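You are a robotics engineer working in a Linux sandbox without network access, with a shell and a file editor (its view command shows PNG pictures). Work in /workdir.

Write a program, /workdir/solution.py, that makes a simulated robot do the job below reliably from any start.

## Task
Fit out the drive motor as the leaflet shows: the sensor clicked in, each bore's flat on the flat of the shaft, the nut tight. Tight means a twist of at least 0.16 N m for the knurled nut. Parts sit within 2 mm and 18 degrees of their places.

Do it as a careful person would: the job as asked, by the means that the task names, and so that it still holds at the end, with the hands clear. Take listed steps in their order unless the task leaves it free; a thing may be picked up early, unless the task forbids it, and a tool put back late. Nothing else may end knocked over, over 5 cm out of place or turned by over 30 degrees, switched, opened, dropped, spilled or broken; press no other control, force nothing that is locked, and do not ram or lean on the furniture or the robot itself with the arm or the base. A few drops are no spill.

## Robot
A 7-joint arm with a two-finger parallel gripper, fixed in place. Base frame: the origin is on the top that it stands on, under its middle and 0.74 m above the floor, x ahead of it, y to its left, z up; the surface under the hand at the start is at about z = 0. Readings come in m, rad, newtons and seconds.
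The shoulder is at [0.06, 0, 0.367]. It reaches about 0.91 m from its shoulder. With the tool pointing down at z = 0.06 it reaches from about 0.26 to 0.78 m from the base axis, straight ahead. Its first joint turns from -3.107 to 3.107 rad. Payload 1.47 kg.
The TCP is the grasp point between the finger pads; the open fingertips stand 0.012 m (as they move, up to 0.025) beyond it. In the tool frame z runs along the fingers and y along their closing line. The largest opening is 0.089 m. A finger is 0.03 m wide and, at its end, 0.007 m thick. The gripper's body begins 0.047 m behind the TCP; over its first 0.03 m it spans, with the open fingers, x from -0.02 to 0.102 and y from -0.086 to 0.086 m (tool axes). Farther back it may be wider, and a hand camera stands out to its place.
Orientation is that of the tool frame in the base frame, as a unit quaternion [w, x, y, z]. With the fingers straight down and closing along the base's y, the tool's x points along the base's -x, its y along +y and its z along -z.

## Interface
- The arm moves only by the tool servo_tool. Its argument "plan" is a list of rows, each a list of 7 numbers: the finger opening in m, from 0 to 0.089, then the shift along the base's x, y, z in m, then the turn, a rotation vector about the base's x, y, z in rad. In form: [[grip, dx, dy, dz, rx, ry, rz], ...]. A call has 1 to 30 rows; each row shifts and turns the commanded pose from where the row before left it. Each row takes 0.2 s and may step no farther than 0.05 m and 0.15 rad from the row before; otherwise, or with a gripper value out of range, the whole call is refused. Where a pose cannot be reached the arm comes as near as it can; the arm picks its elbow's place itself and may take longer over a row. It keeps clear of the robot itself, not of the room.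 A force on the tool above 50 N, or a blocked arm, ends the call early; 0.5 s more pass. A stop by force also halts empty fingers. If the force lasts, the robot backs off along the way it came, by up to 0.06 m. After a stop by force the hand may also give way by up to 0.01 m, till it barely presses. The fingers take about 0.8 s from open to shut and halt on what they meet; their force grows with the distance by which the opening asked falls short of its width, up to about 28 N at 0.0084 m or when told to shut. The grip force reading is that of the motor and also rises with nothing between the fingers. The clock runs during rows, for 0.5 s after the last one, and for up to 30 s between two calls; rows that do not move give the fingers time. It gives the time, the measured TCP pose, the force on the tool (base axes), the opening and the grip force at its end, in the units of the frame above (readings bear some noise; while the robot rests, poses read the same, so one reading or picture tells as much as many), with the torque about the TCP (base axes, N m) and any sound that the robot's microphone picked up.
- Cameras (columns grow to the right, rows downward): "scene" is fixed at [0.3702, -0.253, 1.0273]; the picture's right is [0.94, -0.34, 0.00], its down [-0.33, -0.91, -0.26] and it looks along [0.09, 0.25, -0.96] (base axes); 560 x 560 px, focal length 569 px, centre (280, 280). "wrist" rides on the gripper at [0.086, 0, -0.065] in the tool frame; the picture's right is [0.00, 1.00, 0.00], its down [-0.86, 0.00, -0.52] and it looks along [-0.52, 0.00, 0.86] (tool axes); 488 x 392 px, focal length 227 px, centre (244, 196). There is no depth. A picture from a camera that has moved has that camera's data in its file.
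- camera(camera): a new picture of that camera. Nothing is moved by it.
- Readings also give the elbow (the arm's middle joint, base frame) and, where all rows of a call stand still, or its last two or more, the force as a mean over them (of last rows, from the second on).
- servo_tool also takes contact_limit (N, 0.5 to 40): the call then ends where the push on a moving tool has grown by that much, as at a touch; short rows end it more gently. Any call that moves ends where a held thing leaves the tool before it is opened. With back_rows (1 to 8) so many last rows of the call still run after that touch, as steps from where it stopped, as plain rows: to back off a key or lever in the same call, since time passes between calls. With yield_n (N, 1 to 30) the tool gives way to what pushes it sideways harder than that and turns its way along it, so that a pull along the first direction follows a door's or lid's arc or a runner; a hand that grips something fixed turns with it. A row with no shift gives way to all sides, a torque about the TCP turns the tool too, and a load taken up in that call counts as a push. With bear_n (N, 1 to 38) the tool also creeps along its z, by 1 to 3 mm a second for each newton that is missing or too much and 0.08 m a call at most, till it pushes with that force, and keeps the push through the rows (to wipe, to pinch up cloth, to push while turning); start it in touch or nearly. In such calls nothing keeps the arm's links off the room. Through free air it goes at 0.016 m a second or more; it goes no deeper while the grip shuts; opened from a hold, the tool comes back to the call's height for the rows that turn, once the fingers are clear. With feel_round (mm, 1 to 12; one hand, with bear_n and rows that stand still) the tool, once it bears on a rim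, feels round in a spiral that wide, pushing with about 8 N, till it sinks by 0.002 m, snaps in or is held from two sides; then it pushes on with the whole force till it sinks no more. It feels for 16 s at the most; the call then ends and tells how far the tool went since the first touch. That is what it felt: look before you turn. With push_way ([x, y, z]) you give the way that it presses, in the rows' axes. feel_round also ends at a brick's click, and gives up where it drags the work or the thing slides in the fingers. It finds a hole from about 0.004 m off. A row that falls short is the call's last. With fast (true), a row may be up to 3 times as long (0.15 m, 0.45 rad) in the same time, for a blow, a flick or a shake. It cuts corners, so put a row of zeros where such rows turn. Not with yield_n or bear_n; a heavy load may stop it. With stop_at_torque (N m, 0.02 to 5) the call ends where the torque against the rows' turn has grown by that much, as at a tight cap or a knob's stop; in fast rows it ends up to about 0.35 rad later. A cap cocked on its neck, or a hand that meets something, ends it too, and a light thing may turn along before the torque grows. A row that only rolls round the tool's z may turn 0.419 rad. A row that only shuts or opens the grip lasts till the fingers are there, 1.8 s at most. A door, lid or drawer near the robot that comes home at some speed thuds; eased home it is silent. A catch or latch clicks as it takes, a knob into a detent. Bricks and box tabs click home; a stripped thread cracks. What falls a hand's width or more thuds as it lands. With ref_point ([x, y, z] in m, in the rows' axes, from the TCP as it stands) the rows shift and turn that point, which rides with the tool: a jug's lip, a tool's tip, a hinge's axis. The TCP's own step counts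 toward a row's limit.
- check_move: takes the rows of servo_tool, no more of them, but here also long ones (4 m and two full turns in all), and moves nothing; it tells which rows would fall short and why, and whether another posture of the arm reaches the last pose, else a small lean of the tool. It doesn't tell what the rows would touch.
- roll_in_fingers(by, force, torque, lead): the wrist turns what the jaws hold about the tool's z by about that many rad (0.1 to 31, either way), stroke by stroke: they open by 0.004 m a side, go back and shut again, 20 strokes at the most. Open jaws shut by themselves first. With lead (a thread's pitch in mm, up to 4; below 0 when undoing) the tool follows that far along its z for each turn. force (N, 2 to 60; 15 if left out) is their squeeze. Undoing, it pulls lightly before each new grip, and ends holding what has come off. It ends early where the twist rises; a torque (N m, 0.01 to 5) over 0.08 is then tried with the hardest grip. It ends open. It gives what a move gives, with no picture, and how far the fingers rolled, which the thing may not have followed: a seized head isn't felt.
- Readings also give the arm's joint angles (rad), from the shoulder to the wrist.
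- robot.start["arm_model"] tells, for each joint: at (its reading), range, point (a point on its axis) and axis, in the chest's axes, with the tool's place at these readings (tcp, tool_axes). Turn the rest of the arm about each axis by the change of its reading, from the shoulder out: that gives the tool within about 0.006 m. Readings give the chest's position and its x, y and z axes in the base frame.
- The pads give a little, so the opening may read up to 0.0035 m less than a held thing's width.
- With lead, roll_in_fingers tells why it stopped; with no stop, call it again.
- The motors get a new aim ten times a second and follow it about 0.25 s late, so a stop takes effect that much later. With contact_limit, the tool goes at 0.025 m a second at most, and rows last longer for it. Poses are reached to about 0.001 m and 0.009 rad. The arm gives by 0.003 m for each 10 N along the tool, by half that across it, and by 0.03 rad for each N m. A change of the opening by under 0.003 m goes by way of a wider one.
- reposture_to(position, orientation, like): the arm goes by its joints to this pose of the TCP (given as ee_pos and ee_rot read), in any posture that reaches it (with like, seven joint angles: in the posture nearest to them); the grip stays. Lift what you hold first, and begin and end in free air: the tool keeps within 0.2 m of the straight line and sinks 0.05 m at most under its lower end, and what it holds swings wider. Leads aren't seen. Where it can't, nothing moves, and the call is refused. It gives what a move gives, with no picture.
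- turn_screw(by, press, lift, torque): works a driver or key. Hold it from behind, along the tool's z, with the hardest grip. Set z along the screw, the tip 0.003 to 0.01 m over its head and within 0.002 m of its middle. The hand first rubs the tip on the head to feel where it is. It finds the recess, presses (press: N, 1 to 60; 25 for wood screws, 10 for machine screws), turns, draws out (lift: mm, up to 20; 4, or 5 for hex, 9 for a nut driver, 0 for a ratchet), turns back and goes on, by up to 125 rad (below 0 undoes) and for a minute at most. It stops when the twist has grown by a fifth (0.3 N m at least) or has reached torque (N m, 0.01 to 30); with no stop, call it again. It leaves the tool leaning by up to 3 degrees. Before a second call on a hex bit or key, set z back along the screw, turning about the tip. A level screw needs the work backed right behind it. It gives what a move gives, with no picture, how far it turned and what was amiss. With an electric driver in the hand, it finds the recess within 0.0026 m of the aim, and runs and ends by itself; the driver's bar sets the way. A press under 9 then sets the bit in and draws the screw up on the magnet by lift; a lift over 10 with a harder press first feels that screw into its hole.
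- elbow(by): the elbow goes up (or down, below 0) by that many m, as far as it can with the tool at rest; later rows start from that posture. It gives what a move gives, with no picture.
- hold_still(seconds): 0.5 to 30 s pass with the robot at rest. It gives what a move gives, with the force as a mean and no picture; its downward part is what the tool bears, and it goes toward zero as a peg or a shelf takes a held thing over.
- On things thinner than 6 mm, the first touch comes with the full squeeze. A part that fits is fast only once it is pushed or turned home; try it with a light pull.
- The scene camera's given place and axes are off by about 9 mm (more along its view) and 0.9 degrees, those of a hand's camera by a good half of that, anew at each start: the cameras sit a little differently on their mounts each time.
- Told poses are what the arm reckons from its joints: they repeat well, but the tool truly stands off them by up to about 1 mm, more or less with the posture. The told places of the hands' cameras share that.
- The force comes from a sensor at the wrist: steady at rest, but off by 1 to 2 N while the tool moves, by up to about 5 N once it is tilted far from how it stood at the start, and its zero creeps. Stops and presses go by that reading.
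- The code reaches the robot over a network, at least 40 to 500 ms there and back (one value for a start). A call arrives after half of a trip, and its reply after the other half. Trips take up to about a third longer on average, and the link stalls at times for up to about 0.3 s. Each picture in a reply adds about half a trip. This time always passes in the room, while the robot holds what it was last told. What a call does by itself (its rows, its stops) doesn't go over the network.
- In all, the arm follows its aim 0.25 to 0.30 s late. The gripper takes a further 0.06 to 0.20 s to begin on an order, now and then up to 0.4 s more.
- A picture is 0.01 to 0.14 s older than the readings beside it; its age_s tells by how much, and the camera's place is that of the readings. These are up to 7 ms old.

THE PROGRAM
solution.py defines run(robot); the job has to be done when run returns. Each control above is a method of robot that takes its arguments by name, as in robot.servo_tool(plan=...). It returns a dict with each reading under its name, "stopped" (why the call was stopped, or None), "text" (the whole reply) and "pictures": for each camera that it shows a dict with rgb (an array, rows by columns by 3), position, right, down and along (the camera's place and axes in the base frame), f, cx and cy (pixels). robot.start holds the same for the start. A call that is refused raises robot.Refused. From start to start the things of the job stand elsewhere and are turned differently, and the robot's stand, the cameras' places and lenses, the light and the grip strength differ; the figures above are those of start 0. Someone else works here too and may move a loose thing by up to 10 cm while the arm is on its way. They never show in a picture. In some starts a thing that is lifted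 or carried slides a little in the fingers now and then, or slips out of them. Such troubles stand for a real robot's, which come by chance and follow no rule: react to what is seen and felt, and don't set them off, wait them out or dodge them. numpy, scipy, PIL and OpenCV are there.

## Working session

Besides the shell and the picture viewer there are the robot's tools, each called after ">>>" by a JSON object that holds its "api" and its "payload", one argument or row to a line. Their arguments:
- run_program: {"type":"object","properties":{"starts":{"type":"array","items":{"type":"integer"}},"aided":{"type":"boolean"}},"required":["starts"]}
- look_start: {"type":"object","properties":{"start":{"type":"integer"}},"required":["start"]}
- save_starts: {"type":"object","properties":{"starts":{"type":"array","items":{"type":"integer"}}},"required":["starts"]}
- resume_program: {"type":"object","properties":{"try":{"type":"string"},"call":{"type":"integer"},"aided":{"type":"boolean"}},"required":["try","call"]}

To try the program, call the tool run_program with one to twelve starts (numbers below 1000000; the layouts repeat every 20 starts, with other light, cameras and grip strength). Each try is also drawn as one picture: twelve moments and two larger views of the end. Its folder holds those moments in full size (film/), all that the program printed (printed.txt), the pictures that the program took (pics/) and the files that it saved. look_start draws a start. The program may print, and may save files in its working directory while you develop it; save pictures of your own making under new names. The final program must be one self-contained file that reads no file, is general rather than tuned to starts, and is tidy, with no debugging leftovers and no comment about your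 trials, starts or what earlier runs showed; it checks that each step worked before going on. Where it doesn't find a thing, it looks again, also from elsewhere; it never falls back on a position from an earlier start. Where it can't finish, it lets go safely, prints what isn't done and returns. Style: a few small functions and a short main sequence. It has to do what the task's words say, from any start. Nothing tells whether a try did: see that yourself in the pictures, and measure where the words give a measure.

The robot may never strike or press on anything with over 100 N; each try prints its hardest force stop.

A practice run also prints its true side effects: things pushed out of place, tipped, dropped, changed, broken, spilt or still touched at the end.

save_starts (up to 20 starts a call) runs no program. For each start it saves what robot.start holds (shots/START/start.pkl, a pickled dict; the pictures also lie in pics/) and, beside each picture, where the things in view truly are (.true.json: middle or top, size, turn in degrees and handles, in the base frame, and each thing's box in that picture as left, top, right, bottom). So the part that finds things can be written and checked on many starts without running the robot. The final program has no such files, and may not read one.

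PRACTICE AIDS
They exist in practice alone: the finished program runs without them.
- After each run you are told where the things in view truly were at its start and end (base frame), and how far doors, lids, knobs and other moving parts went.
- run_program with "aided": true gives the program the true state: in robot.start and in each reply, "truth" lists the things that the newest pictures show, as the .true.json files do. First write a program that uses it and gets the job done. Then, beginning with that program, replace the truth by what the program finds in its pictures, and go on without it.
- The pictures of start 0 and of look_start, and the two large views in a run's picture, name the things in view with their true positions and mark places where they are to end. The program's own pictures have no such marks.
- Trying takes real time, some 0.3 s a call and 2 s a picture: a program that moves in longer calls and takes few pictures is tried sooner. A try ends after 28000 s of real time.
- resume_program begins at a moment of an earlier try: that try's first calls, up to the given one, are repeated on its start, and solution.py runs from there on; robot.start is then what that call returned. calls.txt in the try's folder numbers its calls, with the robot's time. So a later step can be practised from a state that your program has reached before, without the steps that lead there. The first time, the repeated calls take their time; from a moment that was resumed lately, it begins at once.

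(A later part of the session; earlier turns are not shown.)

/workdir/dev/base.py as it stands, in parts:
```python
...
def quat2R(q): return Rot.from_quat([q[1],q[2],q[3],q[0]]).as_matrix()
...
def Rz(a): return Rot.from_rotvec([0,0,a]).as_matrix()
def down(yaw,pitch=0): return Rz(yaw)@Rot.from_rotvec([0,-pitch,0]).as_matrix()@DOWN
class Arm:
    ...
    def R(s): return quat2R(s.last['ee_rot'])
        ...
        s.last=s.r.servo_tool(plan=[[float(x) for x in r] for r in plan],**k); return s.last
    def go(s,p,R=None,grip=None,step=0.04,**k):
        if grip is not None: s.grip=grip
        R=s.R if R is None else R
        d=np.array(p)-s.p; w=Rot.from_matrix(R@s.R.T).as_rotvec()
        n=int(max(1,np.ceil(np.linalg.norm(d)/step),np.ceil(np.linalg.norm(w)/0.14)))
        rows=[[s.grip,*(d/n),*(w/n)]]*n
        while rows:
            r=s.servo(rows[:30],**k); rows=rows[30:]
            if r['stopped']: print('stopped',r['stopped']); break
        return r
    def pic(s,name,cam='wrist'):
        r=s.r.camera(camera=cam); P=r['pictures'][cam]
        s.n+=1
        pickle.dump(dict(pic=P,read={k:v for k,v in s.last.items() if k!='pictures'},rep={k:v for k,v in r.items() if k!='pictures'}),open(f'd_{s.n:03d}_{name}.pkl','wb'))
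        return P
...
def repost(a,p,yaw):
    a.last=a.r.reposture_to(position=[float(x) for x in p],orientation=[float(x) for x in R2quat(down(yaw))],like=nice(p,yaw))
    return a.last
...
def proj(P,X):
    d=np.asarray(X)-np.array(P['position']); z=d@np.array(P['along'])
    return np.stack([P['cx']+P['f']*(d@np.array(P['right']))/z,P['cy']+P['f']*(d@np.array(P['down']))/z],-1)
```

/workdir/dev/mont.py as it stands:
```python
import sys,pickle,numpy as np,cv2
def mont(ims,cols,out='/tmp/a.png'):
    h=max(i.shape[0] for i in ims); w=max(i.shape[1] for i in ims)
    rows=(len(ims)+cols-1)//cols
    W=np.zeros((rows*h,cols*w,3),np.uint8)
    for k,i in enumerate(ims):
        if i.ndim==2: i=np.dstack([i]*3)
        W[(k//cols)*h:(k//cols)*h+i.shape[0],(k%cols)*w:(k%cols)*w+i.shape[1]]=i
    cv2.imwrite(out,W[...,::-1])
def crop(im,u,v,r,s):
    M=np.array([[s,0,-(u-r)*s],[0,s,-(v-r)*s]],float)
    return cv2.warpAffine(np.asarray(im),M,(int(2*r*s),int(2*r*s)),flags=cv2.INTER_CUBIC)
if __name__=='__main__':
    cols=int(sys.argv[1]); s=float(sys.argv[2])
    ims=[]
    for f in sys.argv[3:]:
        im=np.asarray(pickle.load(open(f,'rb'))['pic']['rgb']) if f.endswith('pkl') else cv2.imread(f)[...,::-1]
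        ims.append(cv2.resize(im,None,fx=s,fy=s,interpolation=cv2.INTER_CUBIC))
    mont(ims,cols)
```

View /tmp/a.png

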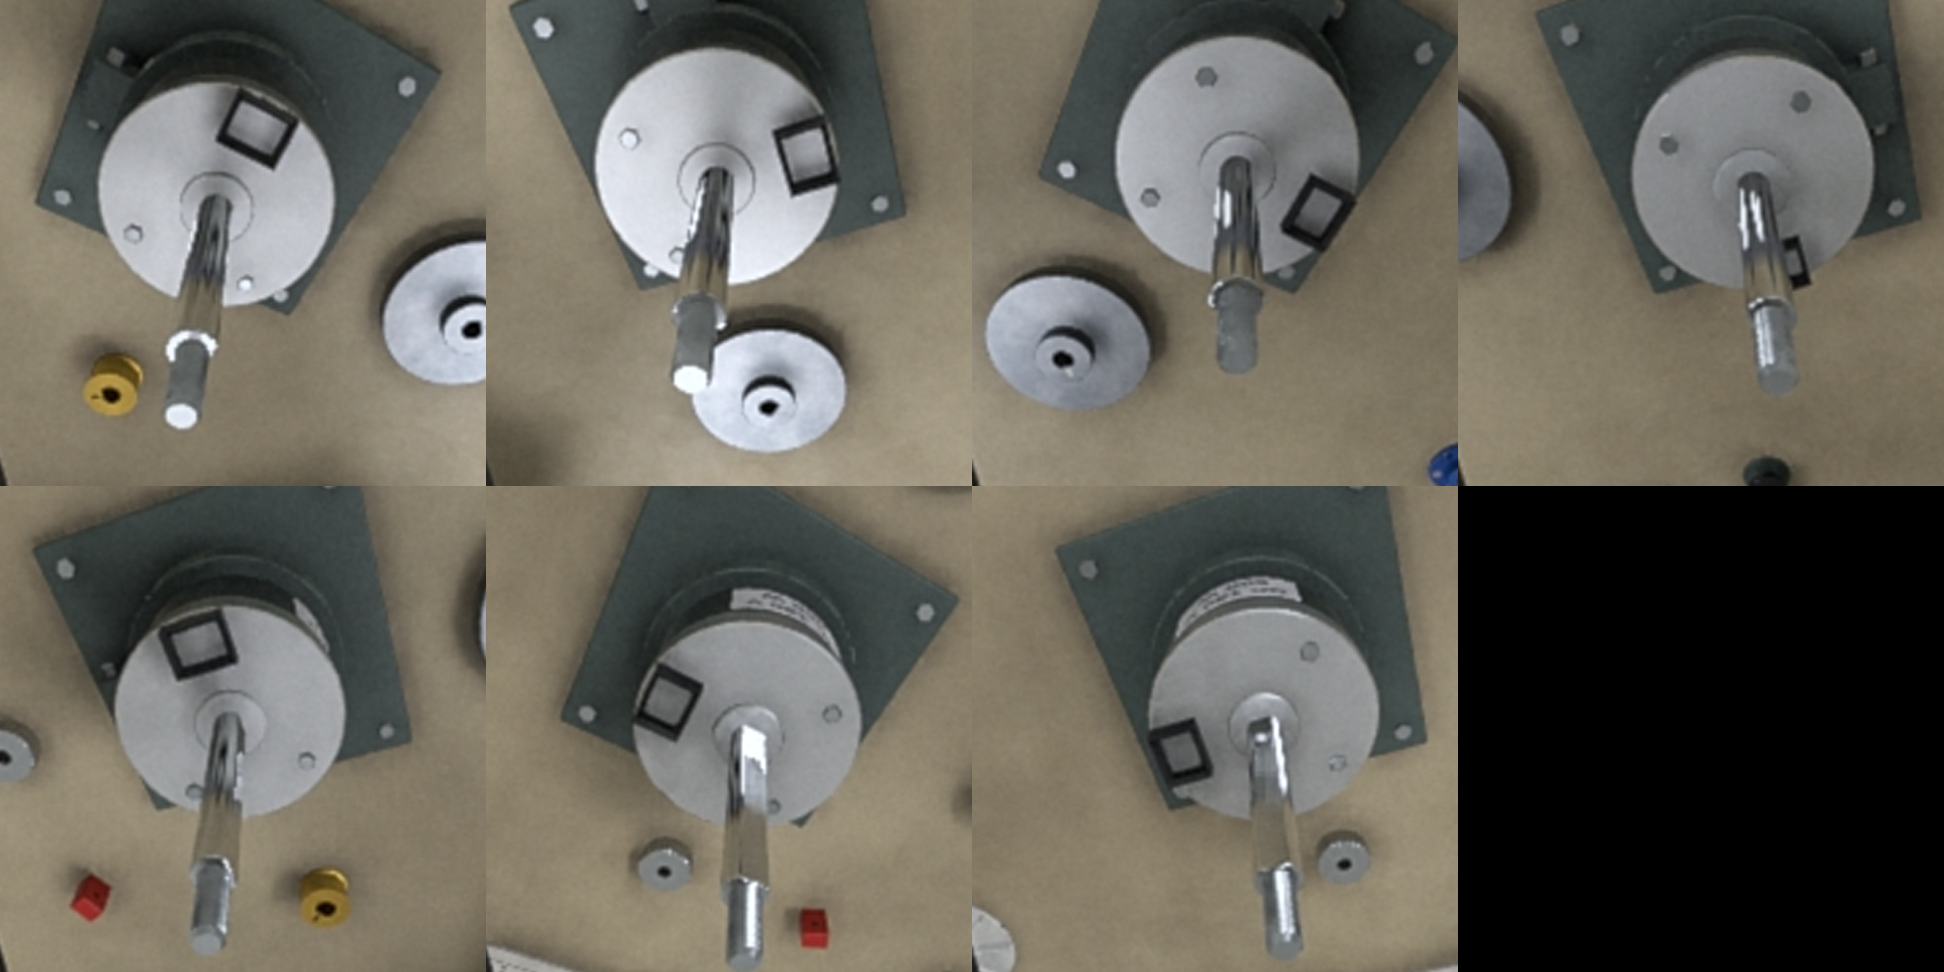

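View /tmp/b.png

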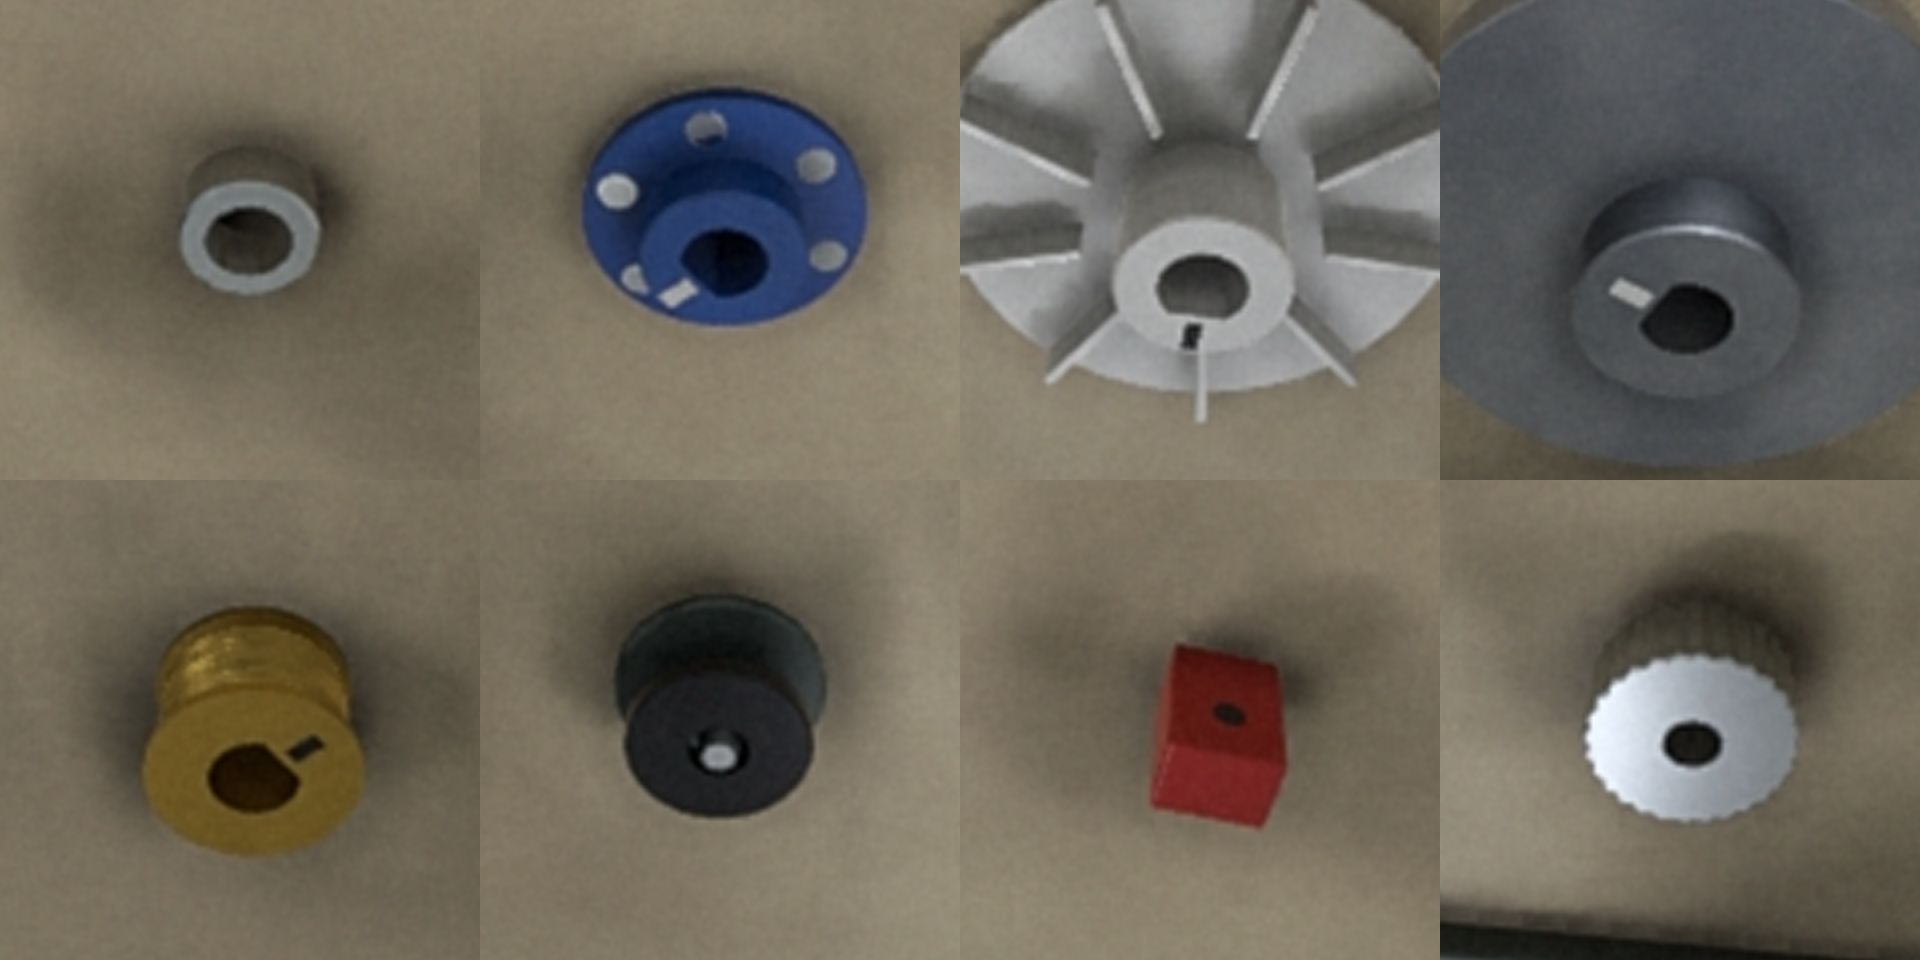

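```bash
cd /workdir; cat > dev/tri.py <<'EOF'
exec(open('dev/base.py').read())
import glob
from scipy.optimize import least_squares
D=[pickle.load(open(f,'rb')) for f in sorted(glob.glob('runs/003_start15/d_*motor*'))]
print(D[0]['rep'].keys(), {k:v for k,v in D[0]['pic'].items() if k!='rgb'})
for d in D:
    P=d['pic']; R=quat2R(d['read']['ee_rot']); 
    print(np.round(R.T@(np.array(P['position'])-d['read']['ee_pos']),4), np.round(R.T@P['along'],4), np.round(R.T@P['right'],4))
obs={0:dict(pA=(408,87),pC=(62,197),pD=(281,295),t1=(133,233),t2=(246,284),tip=(181,416),s1=(240,88),s2=(298,121),s3=(276,168),s4=(217,135)),
1:dict(pC=(543,28),pA=None,pB=(881,204),t1=(630,138),tip=(690,378),s1=(828,114),s2=(838,183),s3=(787,196),s4=(773,128)),
2:dict(t1=(1207,77),t2=(1150,197),tip=(1237,358),s1=(1355,200),s2=(1327,252),s3=(1282,224),s4=(1313,173)),
3:dict(t1=(1801,101),t2=(1669,145),tip=(1778,378)),
4:dict(t2=(307,761),tip=(208,939),s1=(160,625),s2=(226,609),s3=(238,661),s4=(172,680)),
5:dict(t2=(833,714),tip=(745,958),s1=(633,716),s2=(662,662),s3=(704,685),s4=(674,741)),
6:dict(t2=(1310,652),t1=(1338,763),tip=(1284,946),s1=(1165,787),s2=(1149,731),s3=(1197,718),s4=(1213,776))}
names=['t1','t2','tip','s1','s2','s3','s4']
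def cam(P,c):
    Rc=np.array([P['right'],P['down'],P['along']]).T
    return Rc@Rot.from_rotvec(c[:3]).as_matrix(), np.array(P['position'])+Rc@c[3:6]
def res(x):
    r=[]
    for k,o in obs.items():
        Rc,t=cam(D[k]['pic'],x[:6])
        for i,n in enumerate(names):
            if n in o:
                u=145+(o[n][0]%486)/2.7; v=80+(o[n][1]%486)/2.7
                X=Rc.T@(x[6+3*i:9+3*i]-t)
                r+=[243.5+226.9*X[0]/X[2]-u,195.5+226.9*X[1]/X[2]-v]
    return np.r_[r,x[:3]/0.01*0.3,x[3:6]/0.003*0.3]
s=least_squares(res,np.r_[np.zeros(6),np.tile([0.419,-0.113,0.1],7)])
print(s.x[:6], np.std(s.fun))
for i,n in enumerate(names): print(n,np.round(s.x[6+3*i:9+3*i],4))
EOF
python3 dev/tri.py
```

```text
dict_keys(['stopped', 'text', 'taken', 'truth']) {'position': array([ 0.5001, -0.14  ,  0.2854]), 'right': array([-0.3037, -0.9528,  0.002 ]), 'down': array([-0.8155,  0.261 ,  0.5165]), 'along': array([-0.4926,  0.1553, -0.8563]), 'f': 226.9, 'cx': 244.0, 'cy': 196.0, 'age_s': 0.067}
[ 0.0859  0.0009 -0.0646] [-0.517  -0.0014  0.856 ] [7.e-04 1.e+00 2.e-03]
[ 0.0854  0.0006 -0.0651] [-0.5152  0.0009  0.8571] [-7.0000e-04  1.0001e+00 -1.3000e-03]
[ 0.0856  0.0002 -0.0647] [-0.5165  0.0016  0.8563] [-0.0016  1.     -0.0029]
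[ 0.0856 -0.0005 -0.0647] [-0.5171 -0.001   0.8558] [-1.7000e-03  1.0001e+00  1.0000e-04]
[ 0.0871  0.0006 -0.0648] [-0.5174  0.0009  0.8557] [0.0041 1.     0.0014]
[ 0.0871 -0.0001 -0.0649] [-0.5188  0.0011  0.855 ] [2.4e-03 1.0e+00 2.0e-04]
[ 0.087  -0.0009 -0.065 ] [-0.5173  0.0021  0.8558] [ 2.8000e-03  1.0001e+00 -9.0000e-04]
[ 0.00195766 -0.00034766  0.00427643  0.00111667 -0.00052919  0.00047467] 0.5819780848946247
t1 [ 0.425  -0.0648  0.0683]
t2 [ 0.3911 -0.0985  0.0687]
tip [ 0.4244 -0.0987  0.1848]
s1 [ 0.4635 -0.1217  0.0714]
s2 [ 0.4459 -0.1375  0.0709]
s3 [ 0.4333 -0.1236  0.0697]
s4 [ 0.4514 -0.1072  0.0719]
```

```bash
cd /workdir; python3 - <<'EOF'
s=open('dev/base.py').read()
s=s.replace("""        rows=[[s.grip,*(d/n),*(w/n)]]*n
""","""        rows=[[s.grip,*(d/n),*(w/n)]]*n+[[s.grip,0,0,0,0,0,0]]*settle
""").replace("step=0.04,**k","step=0.04,settle=0,**k")
open('dev/base.py','w').write(s)
EOF
cat dev/base.py > solution.py; cat >> solution.py <<'EOF'
def run(robot):
    a=Arm(robot)
    m=np.array([0.4244,-0.0987,0.30])
    az=np.arctan2(m[1],m[0]-0.06)
    r=repost(a,m,az+np.pi)
    seen=[]
    for k in (0,1,2,3,0,-1,-2,-3):
        y=az+np.pi+k*np.pi/4
        a.go(m+[0,0,-0.06],down(az+np.pi+np.clip(k,-1,1)*0.01+ (0 if k==0 else y-az-np.pi)))
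        if k in seen: continue
        seen.append(k)
        r=a.go(m+[0,0,-0.10],down(y),settle=3); print(k,r['ee_pos'],r['ee_rot'],r['joint angles'])
        a.pic('motor')
        f=np.array([np.cos(y),np.sin(y),0])
        a.go(m+[0,0,-0.06],down(y))
        r=a.go(m+[0,0,-0.07]+f*0.035,down(y,0.6),settle=3); print(k,r['ee_pos'],r['joint angles'])
        a.pic('side')
        a.go(m+[0,0,-0.06],down(y))
    a.go(m,down(az+np.pi-1)); a.go(m,down(az+np.pi))
    for p in ([0.26,0,0.03],[0.23,0.01,0.03],[0.211,0,0.025],[0.195,-0.103,0.025],[0.388,0.677,0.035],[0.689,-0.369,0.03],[0.741,-0.139,0.03]):
        p=np.array(p); az2=np.arctan2(p[1],p[0]-0.06)
        d=p-a.p; w=Rot.from_matrix(down(az2+np.pi)@a.R.T).as_rotvec()
        r=robot.check_move(plan=[[0.05,d[0],d[1],0,*w],[0.05,0,0,d[2],0,0,0]])
        print(p,r)
EOF
```

```text
(no output)
```

>>> {"api": "run_program", "payload": {
  "starts": [15]
}}

```text
start 15: the program ran to its end; ended at 93 s after 60 calls; force stops 0; side effects: none; picture: runs/004_start15/film.png
truly, at the start (base frame, m): shaft spacer middle [0.365, 0.154, 0.005], turned -141.0 degrees; magnet disc middle [0.494, -0.357, 0.007], turned 146.0 degrees; cooling fan middle [0.684, -0.177, 0.01], turned -114.0 degrees; iron flywheel middle [0.3, -0.189, 0.012], turned -1.0 degrees; belt pulley middle [0.315, 0.008, 0.01], turned 169.0 degrees; thrust washer middle [0.544, -0.29, 0.014], turned -45.0 degrees; speed sensor middle [0.436, 0.069, 0.012], turned -110.0 degrees; knurled nut middle [0.505, 0.001, 0.007], turned 118.0 degrees; motor leaflet middle [0.656, 0.143, 0.133], turned -44.0 degrees
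truly, at the end (base frame, m): shaft spacer middle [0.365, 0.154, 0.005], turned -141.0 degrees; magnet disc middle [0.494, -0.357, 0.007], turned 146.0 degrees; cooling fan middle [0.684, -0.177, 0.01], turned -114.0 degrees; iron flywheel middle [0.3, -0.189, 0.012], turned -1.0 degrees; belt pulley middle [0.315, 0.008, 0.01], turned 169.0 degrees; thrust washer middle [0.544, -0.29, 0.014], turned -45.0 degrees; speed sensor middle [0.436, 0.069, 0.012], turned -110.0 degrees; knurled nut middle [0.505, 0.001, 0.007], turned 118.0 degrees; motor leaflet middle [0.656, 0.143, 0.133], turned -44.0 degrees
45, 0.672, 2.316]
-3 [0.4551, -0.0817, 0.2305] [-0.223, -0.216, -0.086, 2.693, 1.079, 0.469, 1.37]
[0.26 0.   0.03] {'stopped': None, 'text': 'every row is in reach', 'every row is in reach': '', 'pictures': {}}
[0.23 0.01 0.03] {'stopped': None, 'text': 'would fall short: row 2 (row 2: joint 2, 4 at its end (1 is at the shoulder); short by 0.109 m and 0.0 rad; another posture of the arm reaches the last pose)', 'would fall short': 'row 2 (row 2: joint 2, 4 at its end (1 is at the shoulder); short by 0.109 m and 0.0 rad; another posture of the arm reaches the last pose)', 'pictures': {}}
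[0.211 0.    0.025] {'stopped': None, 'text': 'would fall short: row 2 (row 2: joint 2, 4 at its end (1 is at the shoulder); short by 0.157 m and 0.0 rad; another posture of the arm reaches the last pose)', 'would fall short': 'row 2 (row 2: joint 2, 4 at its end (1 is at the shoulder); short by 0.157 m and 0.0 rad; another posture of the arm reaches the last pose)', 'pictures': {}}
[ 0.195 -0.103  0.025] {'stopped': None, 'text': 'would fall short: row 2 (row 2: joint 2, 4 at its end (1 is at the shoulder); short by 0.115 m and 0.0 rad; another posture of the arm reaches the last pose)', 'would fall short': 'row 2 (row 2: joint 2, 4 at its end (1 is at the shoulder); short by 0.115 m and 0.0 rad; another posture of the arm reaches the last pose)', 'pictures': {}}
[0.388 0.677 0.035] {'stopped': None, 'text': 'would fall short: row 1, 2 (row 1: the arm is stretched; short by 0.062 m and 0.105 rad; no clear posture reaches the last pose from here; it does with the tool turned by [0.471, -0.227, 0.0] rad about the base axes)', 'would fall short': 'row 1, 2 (row 1: the arm is stretched; short by 0.062 m and 0.105 rad; no clear posture reaches the last pose from here; it does with the tool turned by [0.471, -0.227, 0.0] rad about the base axes)', 'pictures': {}}
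[ 0.689 -0.369  0.03 ] {'stopped': None, 'text': 'would fall short: row 1, 2 (row 1: the arm is stretched; short by 0.031 m and 0.017 rad; no clear posture reaches the last pose from here; it does with the tool turned by [0.122, -0.506, 0.0] rad about the base axes)', 'would fall short': 'row 1, 2 (row 1: the arm is stretched; short by 0.031 m and 0.017 rad; no clear posture reaches the last pose from here; it does with the tool turned by [0.122, -0.506, 0.0] rad about the base axes)', 'pictures': {}}
[ 0.741 -0.139  0.03 ] {'stopped': None, 'text': 'every row is in reach', 'every row is in reach': '', 'pictures': {}}
```

```bash
cd /workdir; python3 -c "
import sys; sys.path.insert(0,'dev')
from mont import *
exec(open('dev/base.py').read())
import glob
ims=[]
for f in sorted(glob.glob('runs/004_start15/d_*side*')):
    P=pickle.load(open(f,'rb'))['pic']; u,v=proj(P,[0.4244,-0.0987,0.15])
    ims.append(crop(P['rgb'],u,v,90,4)[::-1,::-1][:,220:500])
mont(ims,7)
"
```

```text
(no output)
```

View /tmp/a.png

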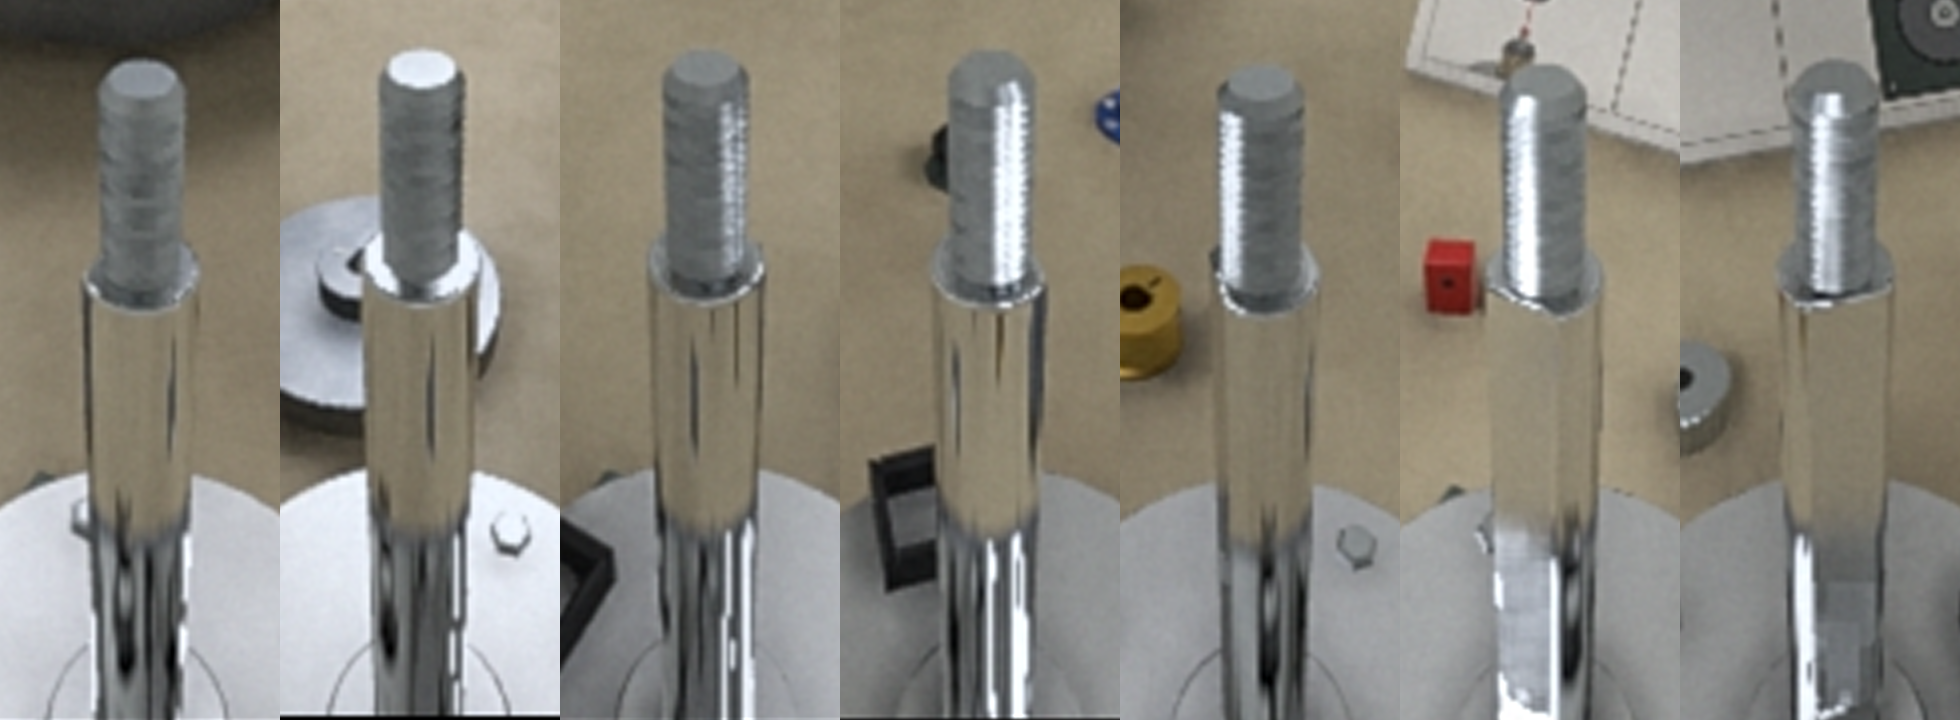

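```bash
cd /workdir; cat > dev/geo.py <<'EOF'
exec(open('dev/base.py').read())
import glob,sys
sys.path.insert(0,'dev')
from mont import mont,crop
from scipy.optimize import least_squares
from scipy.ndimage import map_coordinates
def cam(P,c):
    Rc=np.array([P['right'],P['down'],P['along']]).T
    return Rc@Rot.from_rotvec(c[:3]).as_matrix(), np.array(P['position'])+Rc@c[3:6]
def pr(P,c,X):
    Rc,t=cam(P,c); Y=(X-t)@Rc
    return np.c_[P['cx']-.5+P['f']*Y[:,0]/Y[:,2],P['cy']-.5+P['f']*Y[:,1]/Y[:,2]]
def circle(r,z,n=48,c=(0,0)):
    a=np.arange(n)*2*np.pi/n
    return np.c_[c[0]+r*np.cos(a),c[1]+r*np.sin(a),np.full(n,z)],np.c_[-np.sin(a),np.cos(a),0*a]
def seg(a,b,n):
    a=np.array(a,float);b=np.array(b,float);t=np.linspace(.15,.85,n)[:,None]
    return a+(b-a)*t,np.tile((b-a)/np.linalg.norm(b-a),(n,1))
def rect(x0,x1,w,z,n):
    c=[(x0,-w,z),(x1,-w,z),(x1,w,z),(x0,w,z)]
    return [seg(c[i],c[(i+1)%4],n) for i in range(4)]
def edges(im,uv,nrm,reach):
    s=np.arange(-reach-1,reach+1.01,0.25)
    pts=uv[:,None]+nrm[:,None]*s[None,:,None]
    prof=np.stack([map_coordinates(im[...,k],[pts[...,1],pts[...,0]],order=3,mode='nearest') for k in range(3)],-1)
    g=np.linalg.norm(prof[:,4:]-prof[:,:-4],axis=-1); s=s[2:-2]
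    k=np.clip(g.argmax(1),1,len(s)-2); i=np.arange(len(k))
    a,b,c=g[i,k-1],g[i,k],g[i,k+1]
    off=s[k]+0.25*np.clip(0.5*(a-c)/np.minimum(a-2*b+c,-1e-6),-1,1)
    return off,np.where(np.abs(off)<reach,b,0)
def fit(D,model,G,free,c0,reaches=(5,3,2,1.5,1.5),cfree=True,show=None):
    G=dict(G); c=c0.copy()
    for reach in reaches:
        obs=[]
        for P in D:
            im=np.asarray(P['rgb'],float); eye=cam(P,c)[1]
            X,T,keep=model(G,eye)
            uv=pr(P,c,X); t=pr(P,c,X+T*1e-4)-uv; t/=np.linalg.norm(t,axis=1)[:,None]; nrm=np.c_[t[:,1],-t[:,0]]
            off,g=edges(im,uv,nrm,reach)
            keep=keep&(g>10)&(uv[:,0]>4)&(uv[:,0]<484)&(uv[:,1]>4)&(uv[:,1]<388)
            obs.append((keep,uv+nrm*off[:,None],nrm,eye))
        def res(x):
            g=dict(G); g.update(zip(free,x[6:])); cc=x[:6] if cfree else c0
            r=[((pr(P,cc,model(g,eye)[0])-e)*n).sum(1)[k] for P,(k,e,n,eye) in zip(D,obs)]
            return np.concatenate(r+[x[:3]/0.01*0.3,x[3:6]/0.003*0.3])
        s=least_squares(res,np.r_[c,[G[k] for k in free]],loss='cauchy',f_scale=0.3,x_scale=1e-3)
        if cfree: c=s.x[:6]
        G.update(zip(free,s.x[6:]))
    print('med',np.median(abs(s.fun)),'cam',np.round(c*1000,2)); print({k:round(float(G[k]*1000),2) for k in free})
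    return G,c,obs
def draw(P,c,X,u,v,r,s):
    im=crop(P['rgb'],u,v,r,s).copy()
    for p in pr(P,c,X): cv2.circle(im,(int((p[0]-u+r)*s*16),int((p[1]-v+r)*s*16)),16,(255,0,0),-1,cv2.LINE_AA,4)
    return im
def motor(g,eye):
    R=Rz(g['yaw']); o=np.array([g['x'],g['y'],0]); e=(eye-o)@R
    L=[];K=[]
    def add(f,k=True): L.append(f); K.append(np.broadcast_to(k,len(f[0])))
    add(circle(g['r'],g['z']))
    for f in rect(-g['a'],g['a'],g['a'],g['zp'],12):
        out=np.cross(f[1][0],[0,0,1]); add(f,(e-f[0][0])@out<0)
    for f in rect(g['x0'],g['x1'],g['w'],g['zs'],6):
        out=np.cross(f[1][0],[0,0,1]); add(f,(e-f[0][0])@out<0)
    for f in rect(g['xi0'],g['xi1'],g['wi'],g['zs'],6):
        out=np.cross(f[1][0],[0,0,1]); add(f,(e-f[0][0])@out>0)
    for f in rect(g['x0'],g['x1'],g['w'],g['z'],6):
        out=np.cross(f[1][0],[0,0,1]); add(f,(e-f[0][0])@out>0)
    a=np.arctan2(e[1],e[0])
    for sg in (1,-1):
        b=a+sg*np.arccos(0.004/np.hypot(*e[:2])); p=g['rs']*np.array([np.cos(b),np.sin(b)])
        add(seg([*p,0.16],[*p,0.182],12))
    add(circle(g['rt'],g['zt'],16))
    add(circle(g['rb'],g['zb'],24))
    X=np.vstack([f[0] for f in L]); T=np.vstack([f[1] for f in L]); k=np.concatenate(K)
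    for r,z0,z1 in ((0.044,0,0.062),(0.008,0.067,0.157)):
        for z in np.linspace(z0,z1,15):
            t=(z-X[:,2])/(e[2]-X[:,2]); q=X+(e-X)*t[:,None]
            k&=~((t>0.02)&(np.hypot(q[:,0],q[:,1])<r))
    return X@R.T+o,T@R.T,k
if __name__=='__main__':
    D=[pickle.load(open(f,'rb'))['pic'] for f in sorted(glob.glob('runs/004_start15/d_*'))]
    G=dict(x=0.4244,y=-0.0987,yaw=np.radians(-44.6),r=0.042,z=0.067,a=0.072,zp=0.004,x0=0.0245,x1=0.0425,w=0.011,zs=0.071,xi0=0.027,xi1=0.040,wi=0.0085,rs=0.004,rt=0.003,zt=0.184,rb=0.012,zb=0.068)
    c=np.array([0.00195766,-0.00034766,0.00427643,0.00111667,-0.00052919,0.00047467])
    G,c,obs=fit(D,motor,G,[k for k in G if k!='z'],c)
    pickle.dump((G,c),open('/tmp/G.pkl','wb'))
    ims=[]
    for P in D[:8]:
        X,T,k=motor(G,cam(P,c)[1]); u,v=pr(P,c,np.array([[G['x'],G['y'],0.09]]))[0]
        ims.append(draw(P,c,X[k],u,v,120,2))
    mont(ims,4)
EOF
python3 dev/geo.py
```

```text
med 0.2412473474675156 cam [ 4.23  6.1  -1.65  0.11 -0.   -0.2 ]
{'x': 424.39, 'y': -99.58, 'yaw': -781.53, 'r': 44.45, 'a': 77.02, 'zp': -20.89, 'x0': 24.8, 'x1': 42.62, 'w': 11.02, 'zs': 77.75, 'xi0': 26.04, 'xi1': 40.96, 'wi': 9.68, 'rs': 4.11, 'rt': 4.25, 'zt': 182.23, 'rb': 13.31, 'zb': 71.41}
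```

View /tmp/a.png

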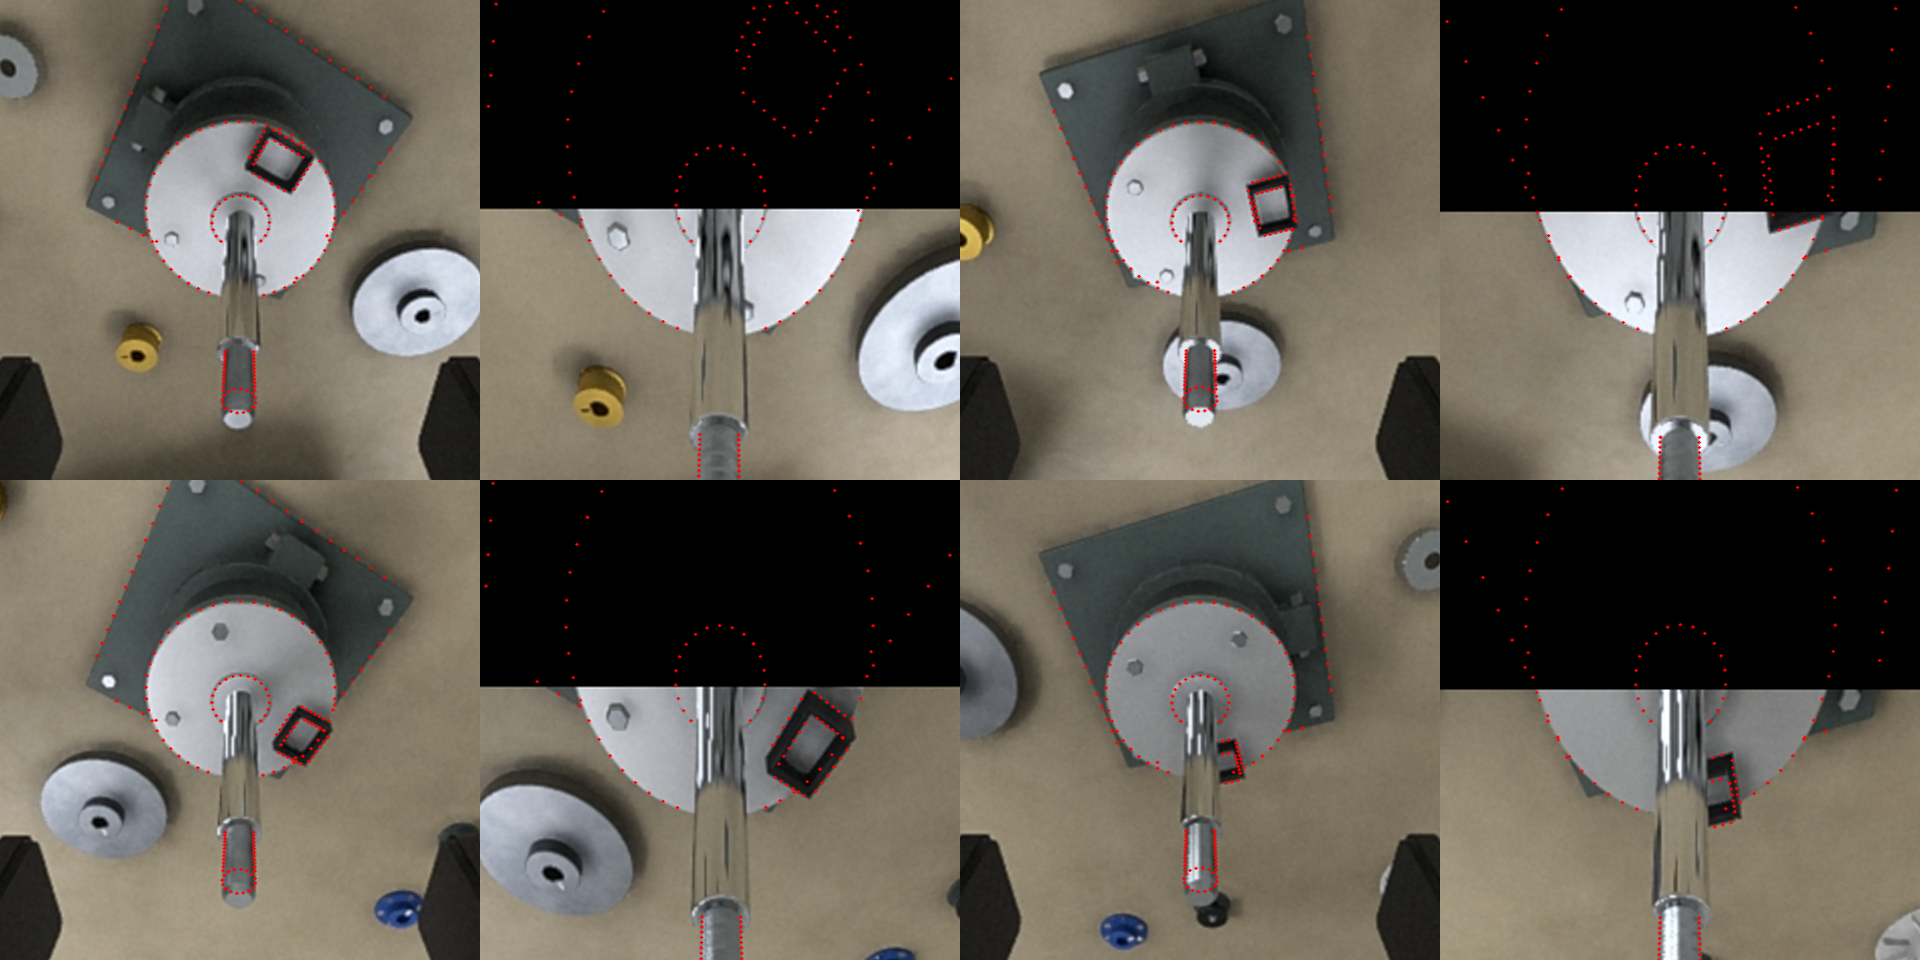

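```bash
cd /workdir; cat > /tmp/g2.py <<'EOF'
import sys; sys.path.insert(0,'dev')
from geo import *
D=[pickle.load(open(f,'rb'))['pic'] for f in sorted(glob.glob('runs/004_start15/d_*'))]
D+=[pickle.load(open(f,'rb'))['pic'] for f in sorted(glob.glob('runs/003_start15/d_001*'))]
G=dict(x=0.4244,y=-0.0995,yaw=np.radians(-44.6),r=0.043,z=0.071,a=0.070,zp=0.006,x0=0.0245,x1=0.0425,w=0.011,zs=0.078,xi0=0.027,xi1=0.040,wi=0.0085,rs=0.004,rt=0.003,zt=0.188,rb=0.013,zb=0.073)
c=np.zeros(6)
G,c,obs=fit(D,motor,G,['x','y','yaw','r','z','a'],c,reaches=(6,5,4,3))
G,c,obs=fit(D,motor,G,[k for k in G],c,reaches=(3,3,2,2,1.5,1.5))
pickle.dump((G,c),open('/tmp/G.pkl','wb'))
ims=[]
for P in D[:8]:
    X,T,k=motor(G,cam(P,c)[1])
    ims.append(draw(P,c,X[k],244,130,130,1.9))
mont(ims,4)
EOF
python3 /tmp/g2.py
```

```text
med 0.44041394900994457 cam [-3.62  8.37 -2.12 -0.19 -0.59  1.09]
{'x': 424.37, 'y': -99.52, 'yaw': -780.21, 'r': 43.65, 'z': 70.46, 'a': 71.72}
med 0.2193237236112033 cam [-6.34  5.58 -1.75  0.17  4.33  2.22]
{'x': 424.35, 'y': -99.63, 'yaw': -781.4, 'r': 40.99, 'z': 83.9, 'a': 69.94, 'zp': 6.48, 'x0': 22.88, 'x1': 39.3, 'w': 10.17, 'zs': 93.52, 'xi0': 24.04, 'xi1': 37.88, 'wi': 9.03, 'rs': 3.79, 'rt': 3.05, 'zt': 194.2, 'rb': 12.29, 'zb': 87.49}
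```

View /tmp/a.png

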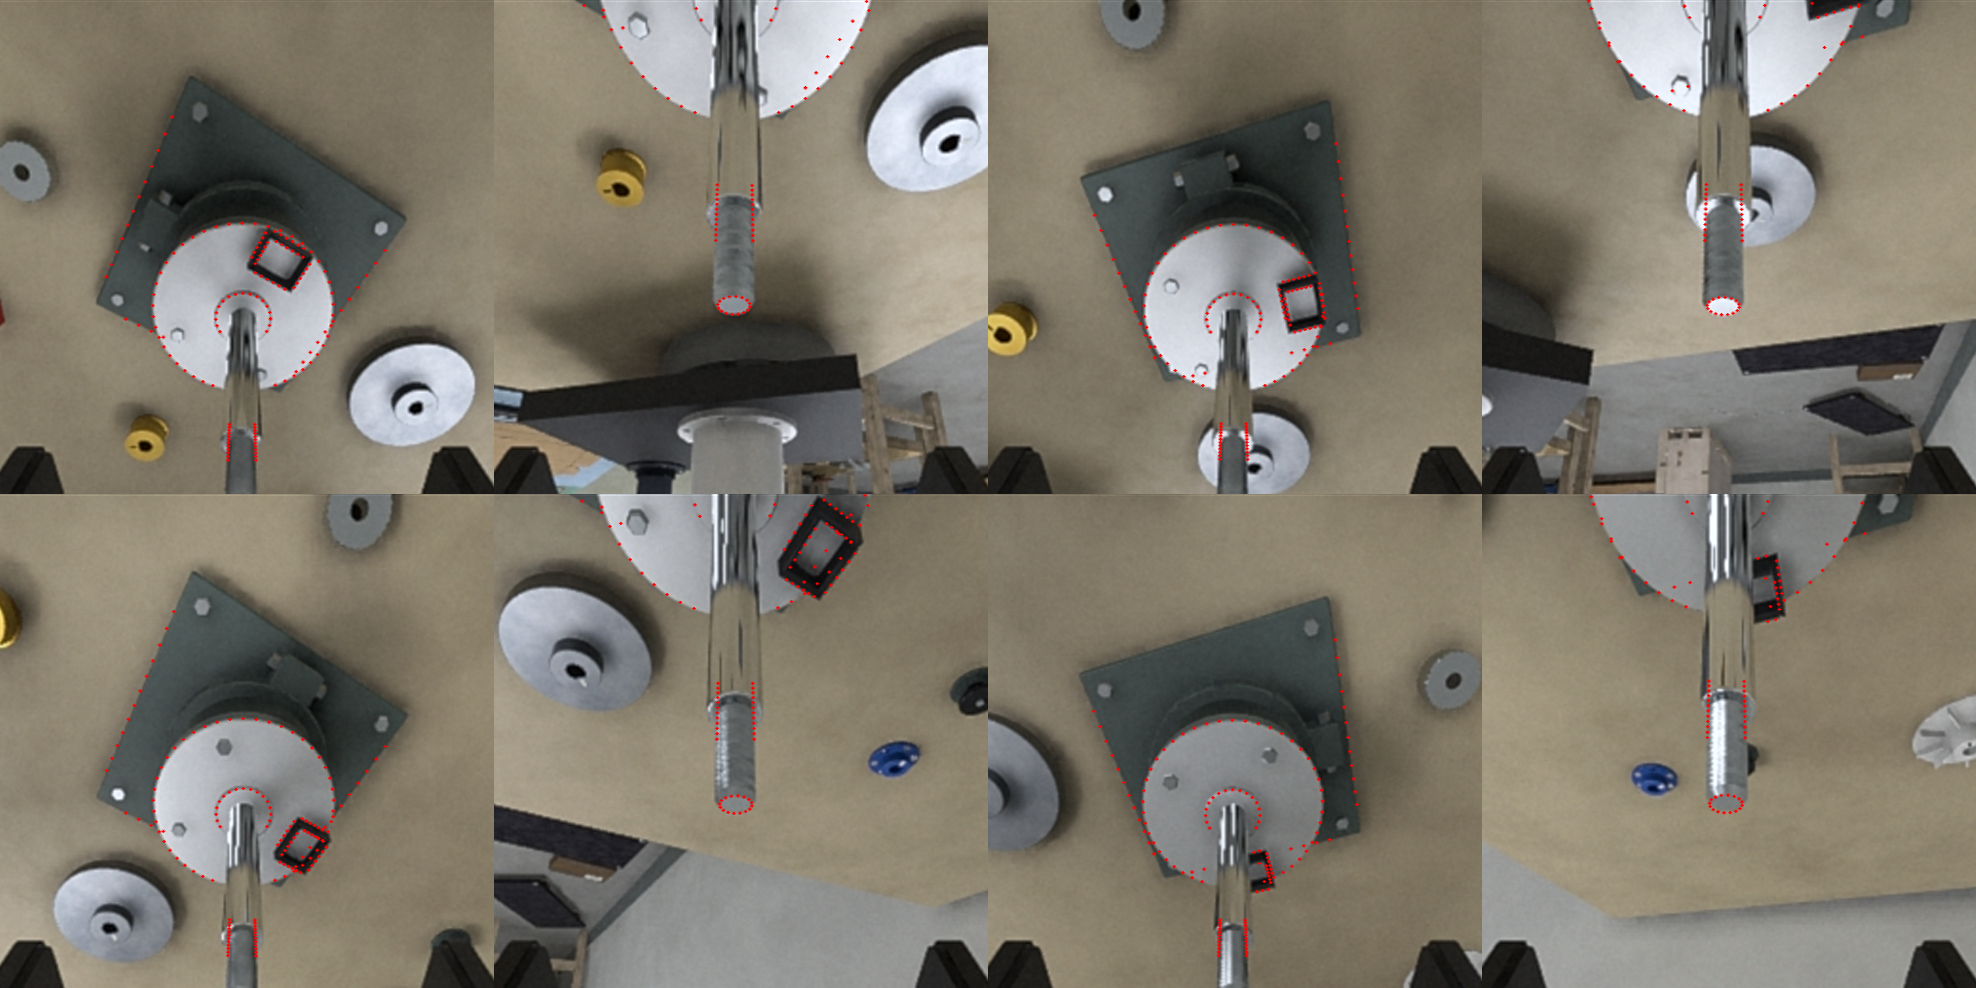

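```bash
cd /workdir; python3 - <<'EOF'
s=open('dev/geo.py').read()
s=s.replace("add(seg([*p,0.16],[*p,0.182],12))","add(seg([*p,0.174],[*p,0.193],12))")
s=s.replace("((0.044,0,0.062),(0.008,0.067,0.157))","((0.042,0.01,0.0835),(0.008,0.09,0.168))").replace("(t>0.02)","(t>0.04)")
s=s.replace("""    for f in rect(g['x0'],g['x1'],g['w'],g['zs'],6):""","""    for f in rect(-g['a'],g['a'],g['a'],g['z0'],12):
        out=np.cross(f[1][0],[0,0,1]); add(f,(e-f[0][0])@out>0)
    f=circle(g['rh'],g['zh'],24); add(f,(f[0][:,:2]@e[:2]>0)&(f[0][:,1]>-0.003))
    for f in rect(g['x0'],g['x1'],g['w'],g['zs'],6):""")
s=s.replace("""        out=np.cross(f[1][0],[0,0,1]); add(f,(e-f[0][0])@out>0)
    for f in rect(g['x0'],g['x1'],g['w'],g['z'],6):""","""        out=np.cross(f[1][0],[0,0,1]); add(f,(e-f[0][0])@out>0)
    for f in rect(g['xj0'],g['xj1'],g['wj'],g['z'],6):
        out=np.cross(f[1][0],[0,0,1]); add(f,(e-f[0][0])@out<0)
    for f in rect(g['x0'],g['x1'],g['w'],g['z'],6):""")
open('dev/geo.py','w').write(s)
EOF
cat > /tmp/g2.py <<'EOF'
import sys; sys.path.insert(0,'dev')
from geo import *
D=[pickle.load(open(f,'rb'))['pic'] for f in sorted(glob.glob('runs/004_start15/d_*'))]
D+=[pickle.load(open(f,'rb'))['pic'] for f in sorted(glob.glob('runs/003_start15/d_001*'))]
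G,c=pickle.load(open('/tmp/G.pkl','rb'))
G.update(z0=0,rh=0.006,zh=0.171,xj0=0.025,xj1=0.037,wj=0.008)
G,c,obs=fit(D,motor,G,[k for k in G],c,reaches=(3,3,2,2,1.5,1.5))
pickle.dump((G,c),open('/tmp/G2.pkl','wb'))
ims=[]
for P in D[0:14:2]:
    X,T,k=motor(G,cam(P,c)[1])
    u,v=pr(P,c,np.array([[G['x']+.022,G['y']-.022,0.09]]))[0]
    ims.append(draw(P,c,X[k],u,v,30,8))
P=D[3]; X,T,k=motor(G,cam(P,c)[1]);u,v=pr(P,c,np.array([[G['x'],G['y'],0.18]]))[0]
ims.append(draw(P,c,X[k],u,v,48,5))
mont(ims,4)
EOF
python3 /tmp/g2.py
```

```text
med 0.21758200957283727 cam [-6.39  5.45 -1.74  0.2   4.38  2.3 ]
{'x': 424.35, 'y': -99.61, 'yaw': -782.09, 'r': 40.94, 'z': 84.15, 'a': 69.92, 'zp': 6.58, 'x0': 22.85, 'x1': 39.28, 'w': 10.17, 'zs': 93.7, 'xi0': 24.0, 'xi1': 37.84, 'wi': 9.0, 'rs': 3.87, 'rt': 3.04, 'zt': 194.27, 'rb': 12.29, 'zb': 87.73, 'z0': 2.0, 'rh': 5.56, 'zh': 172.25, 'xj0': 24.06, 'xj1': 38.17, 'wj': 8.98}
```

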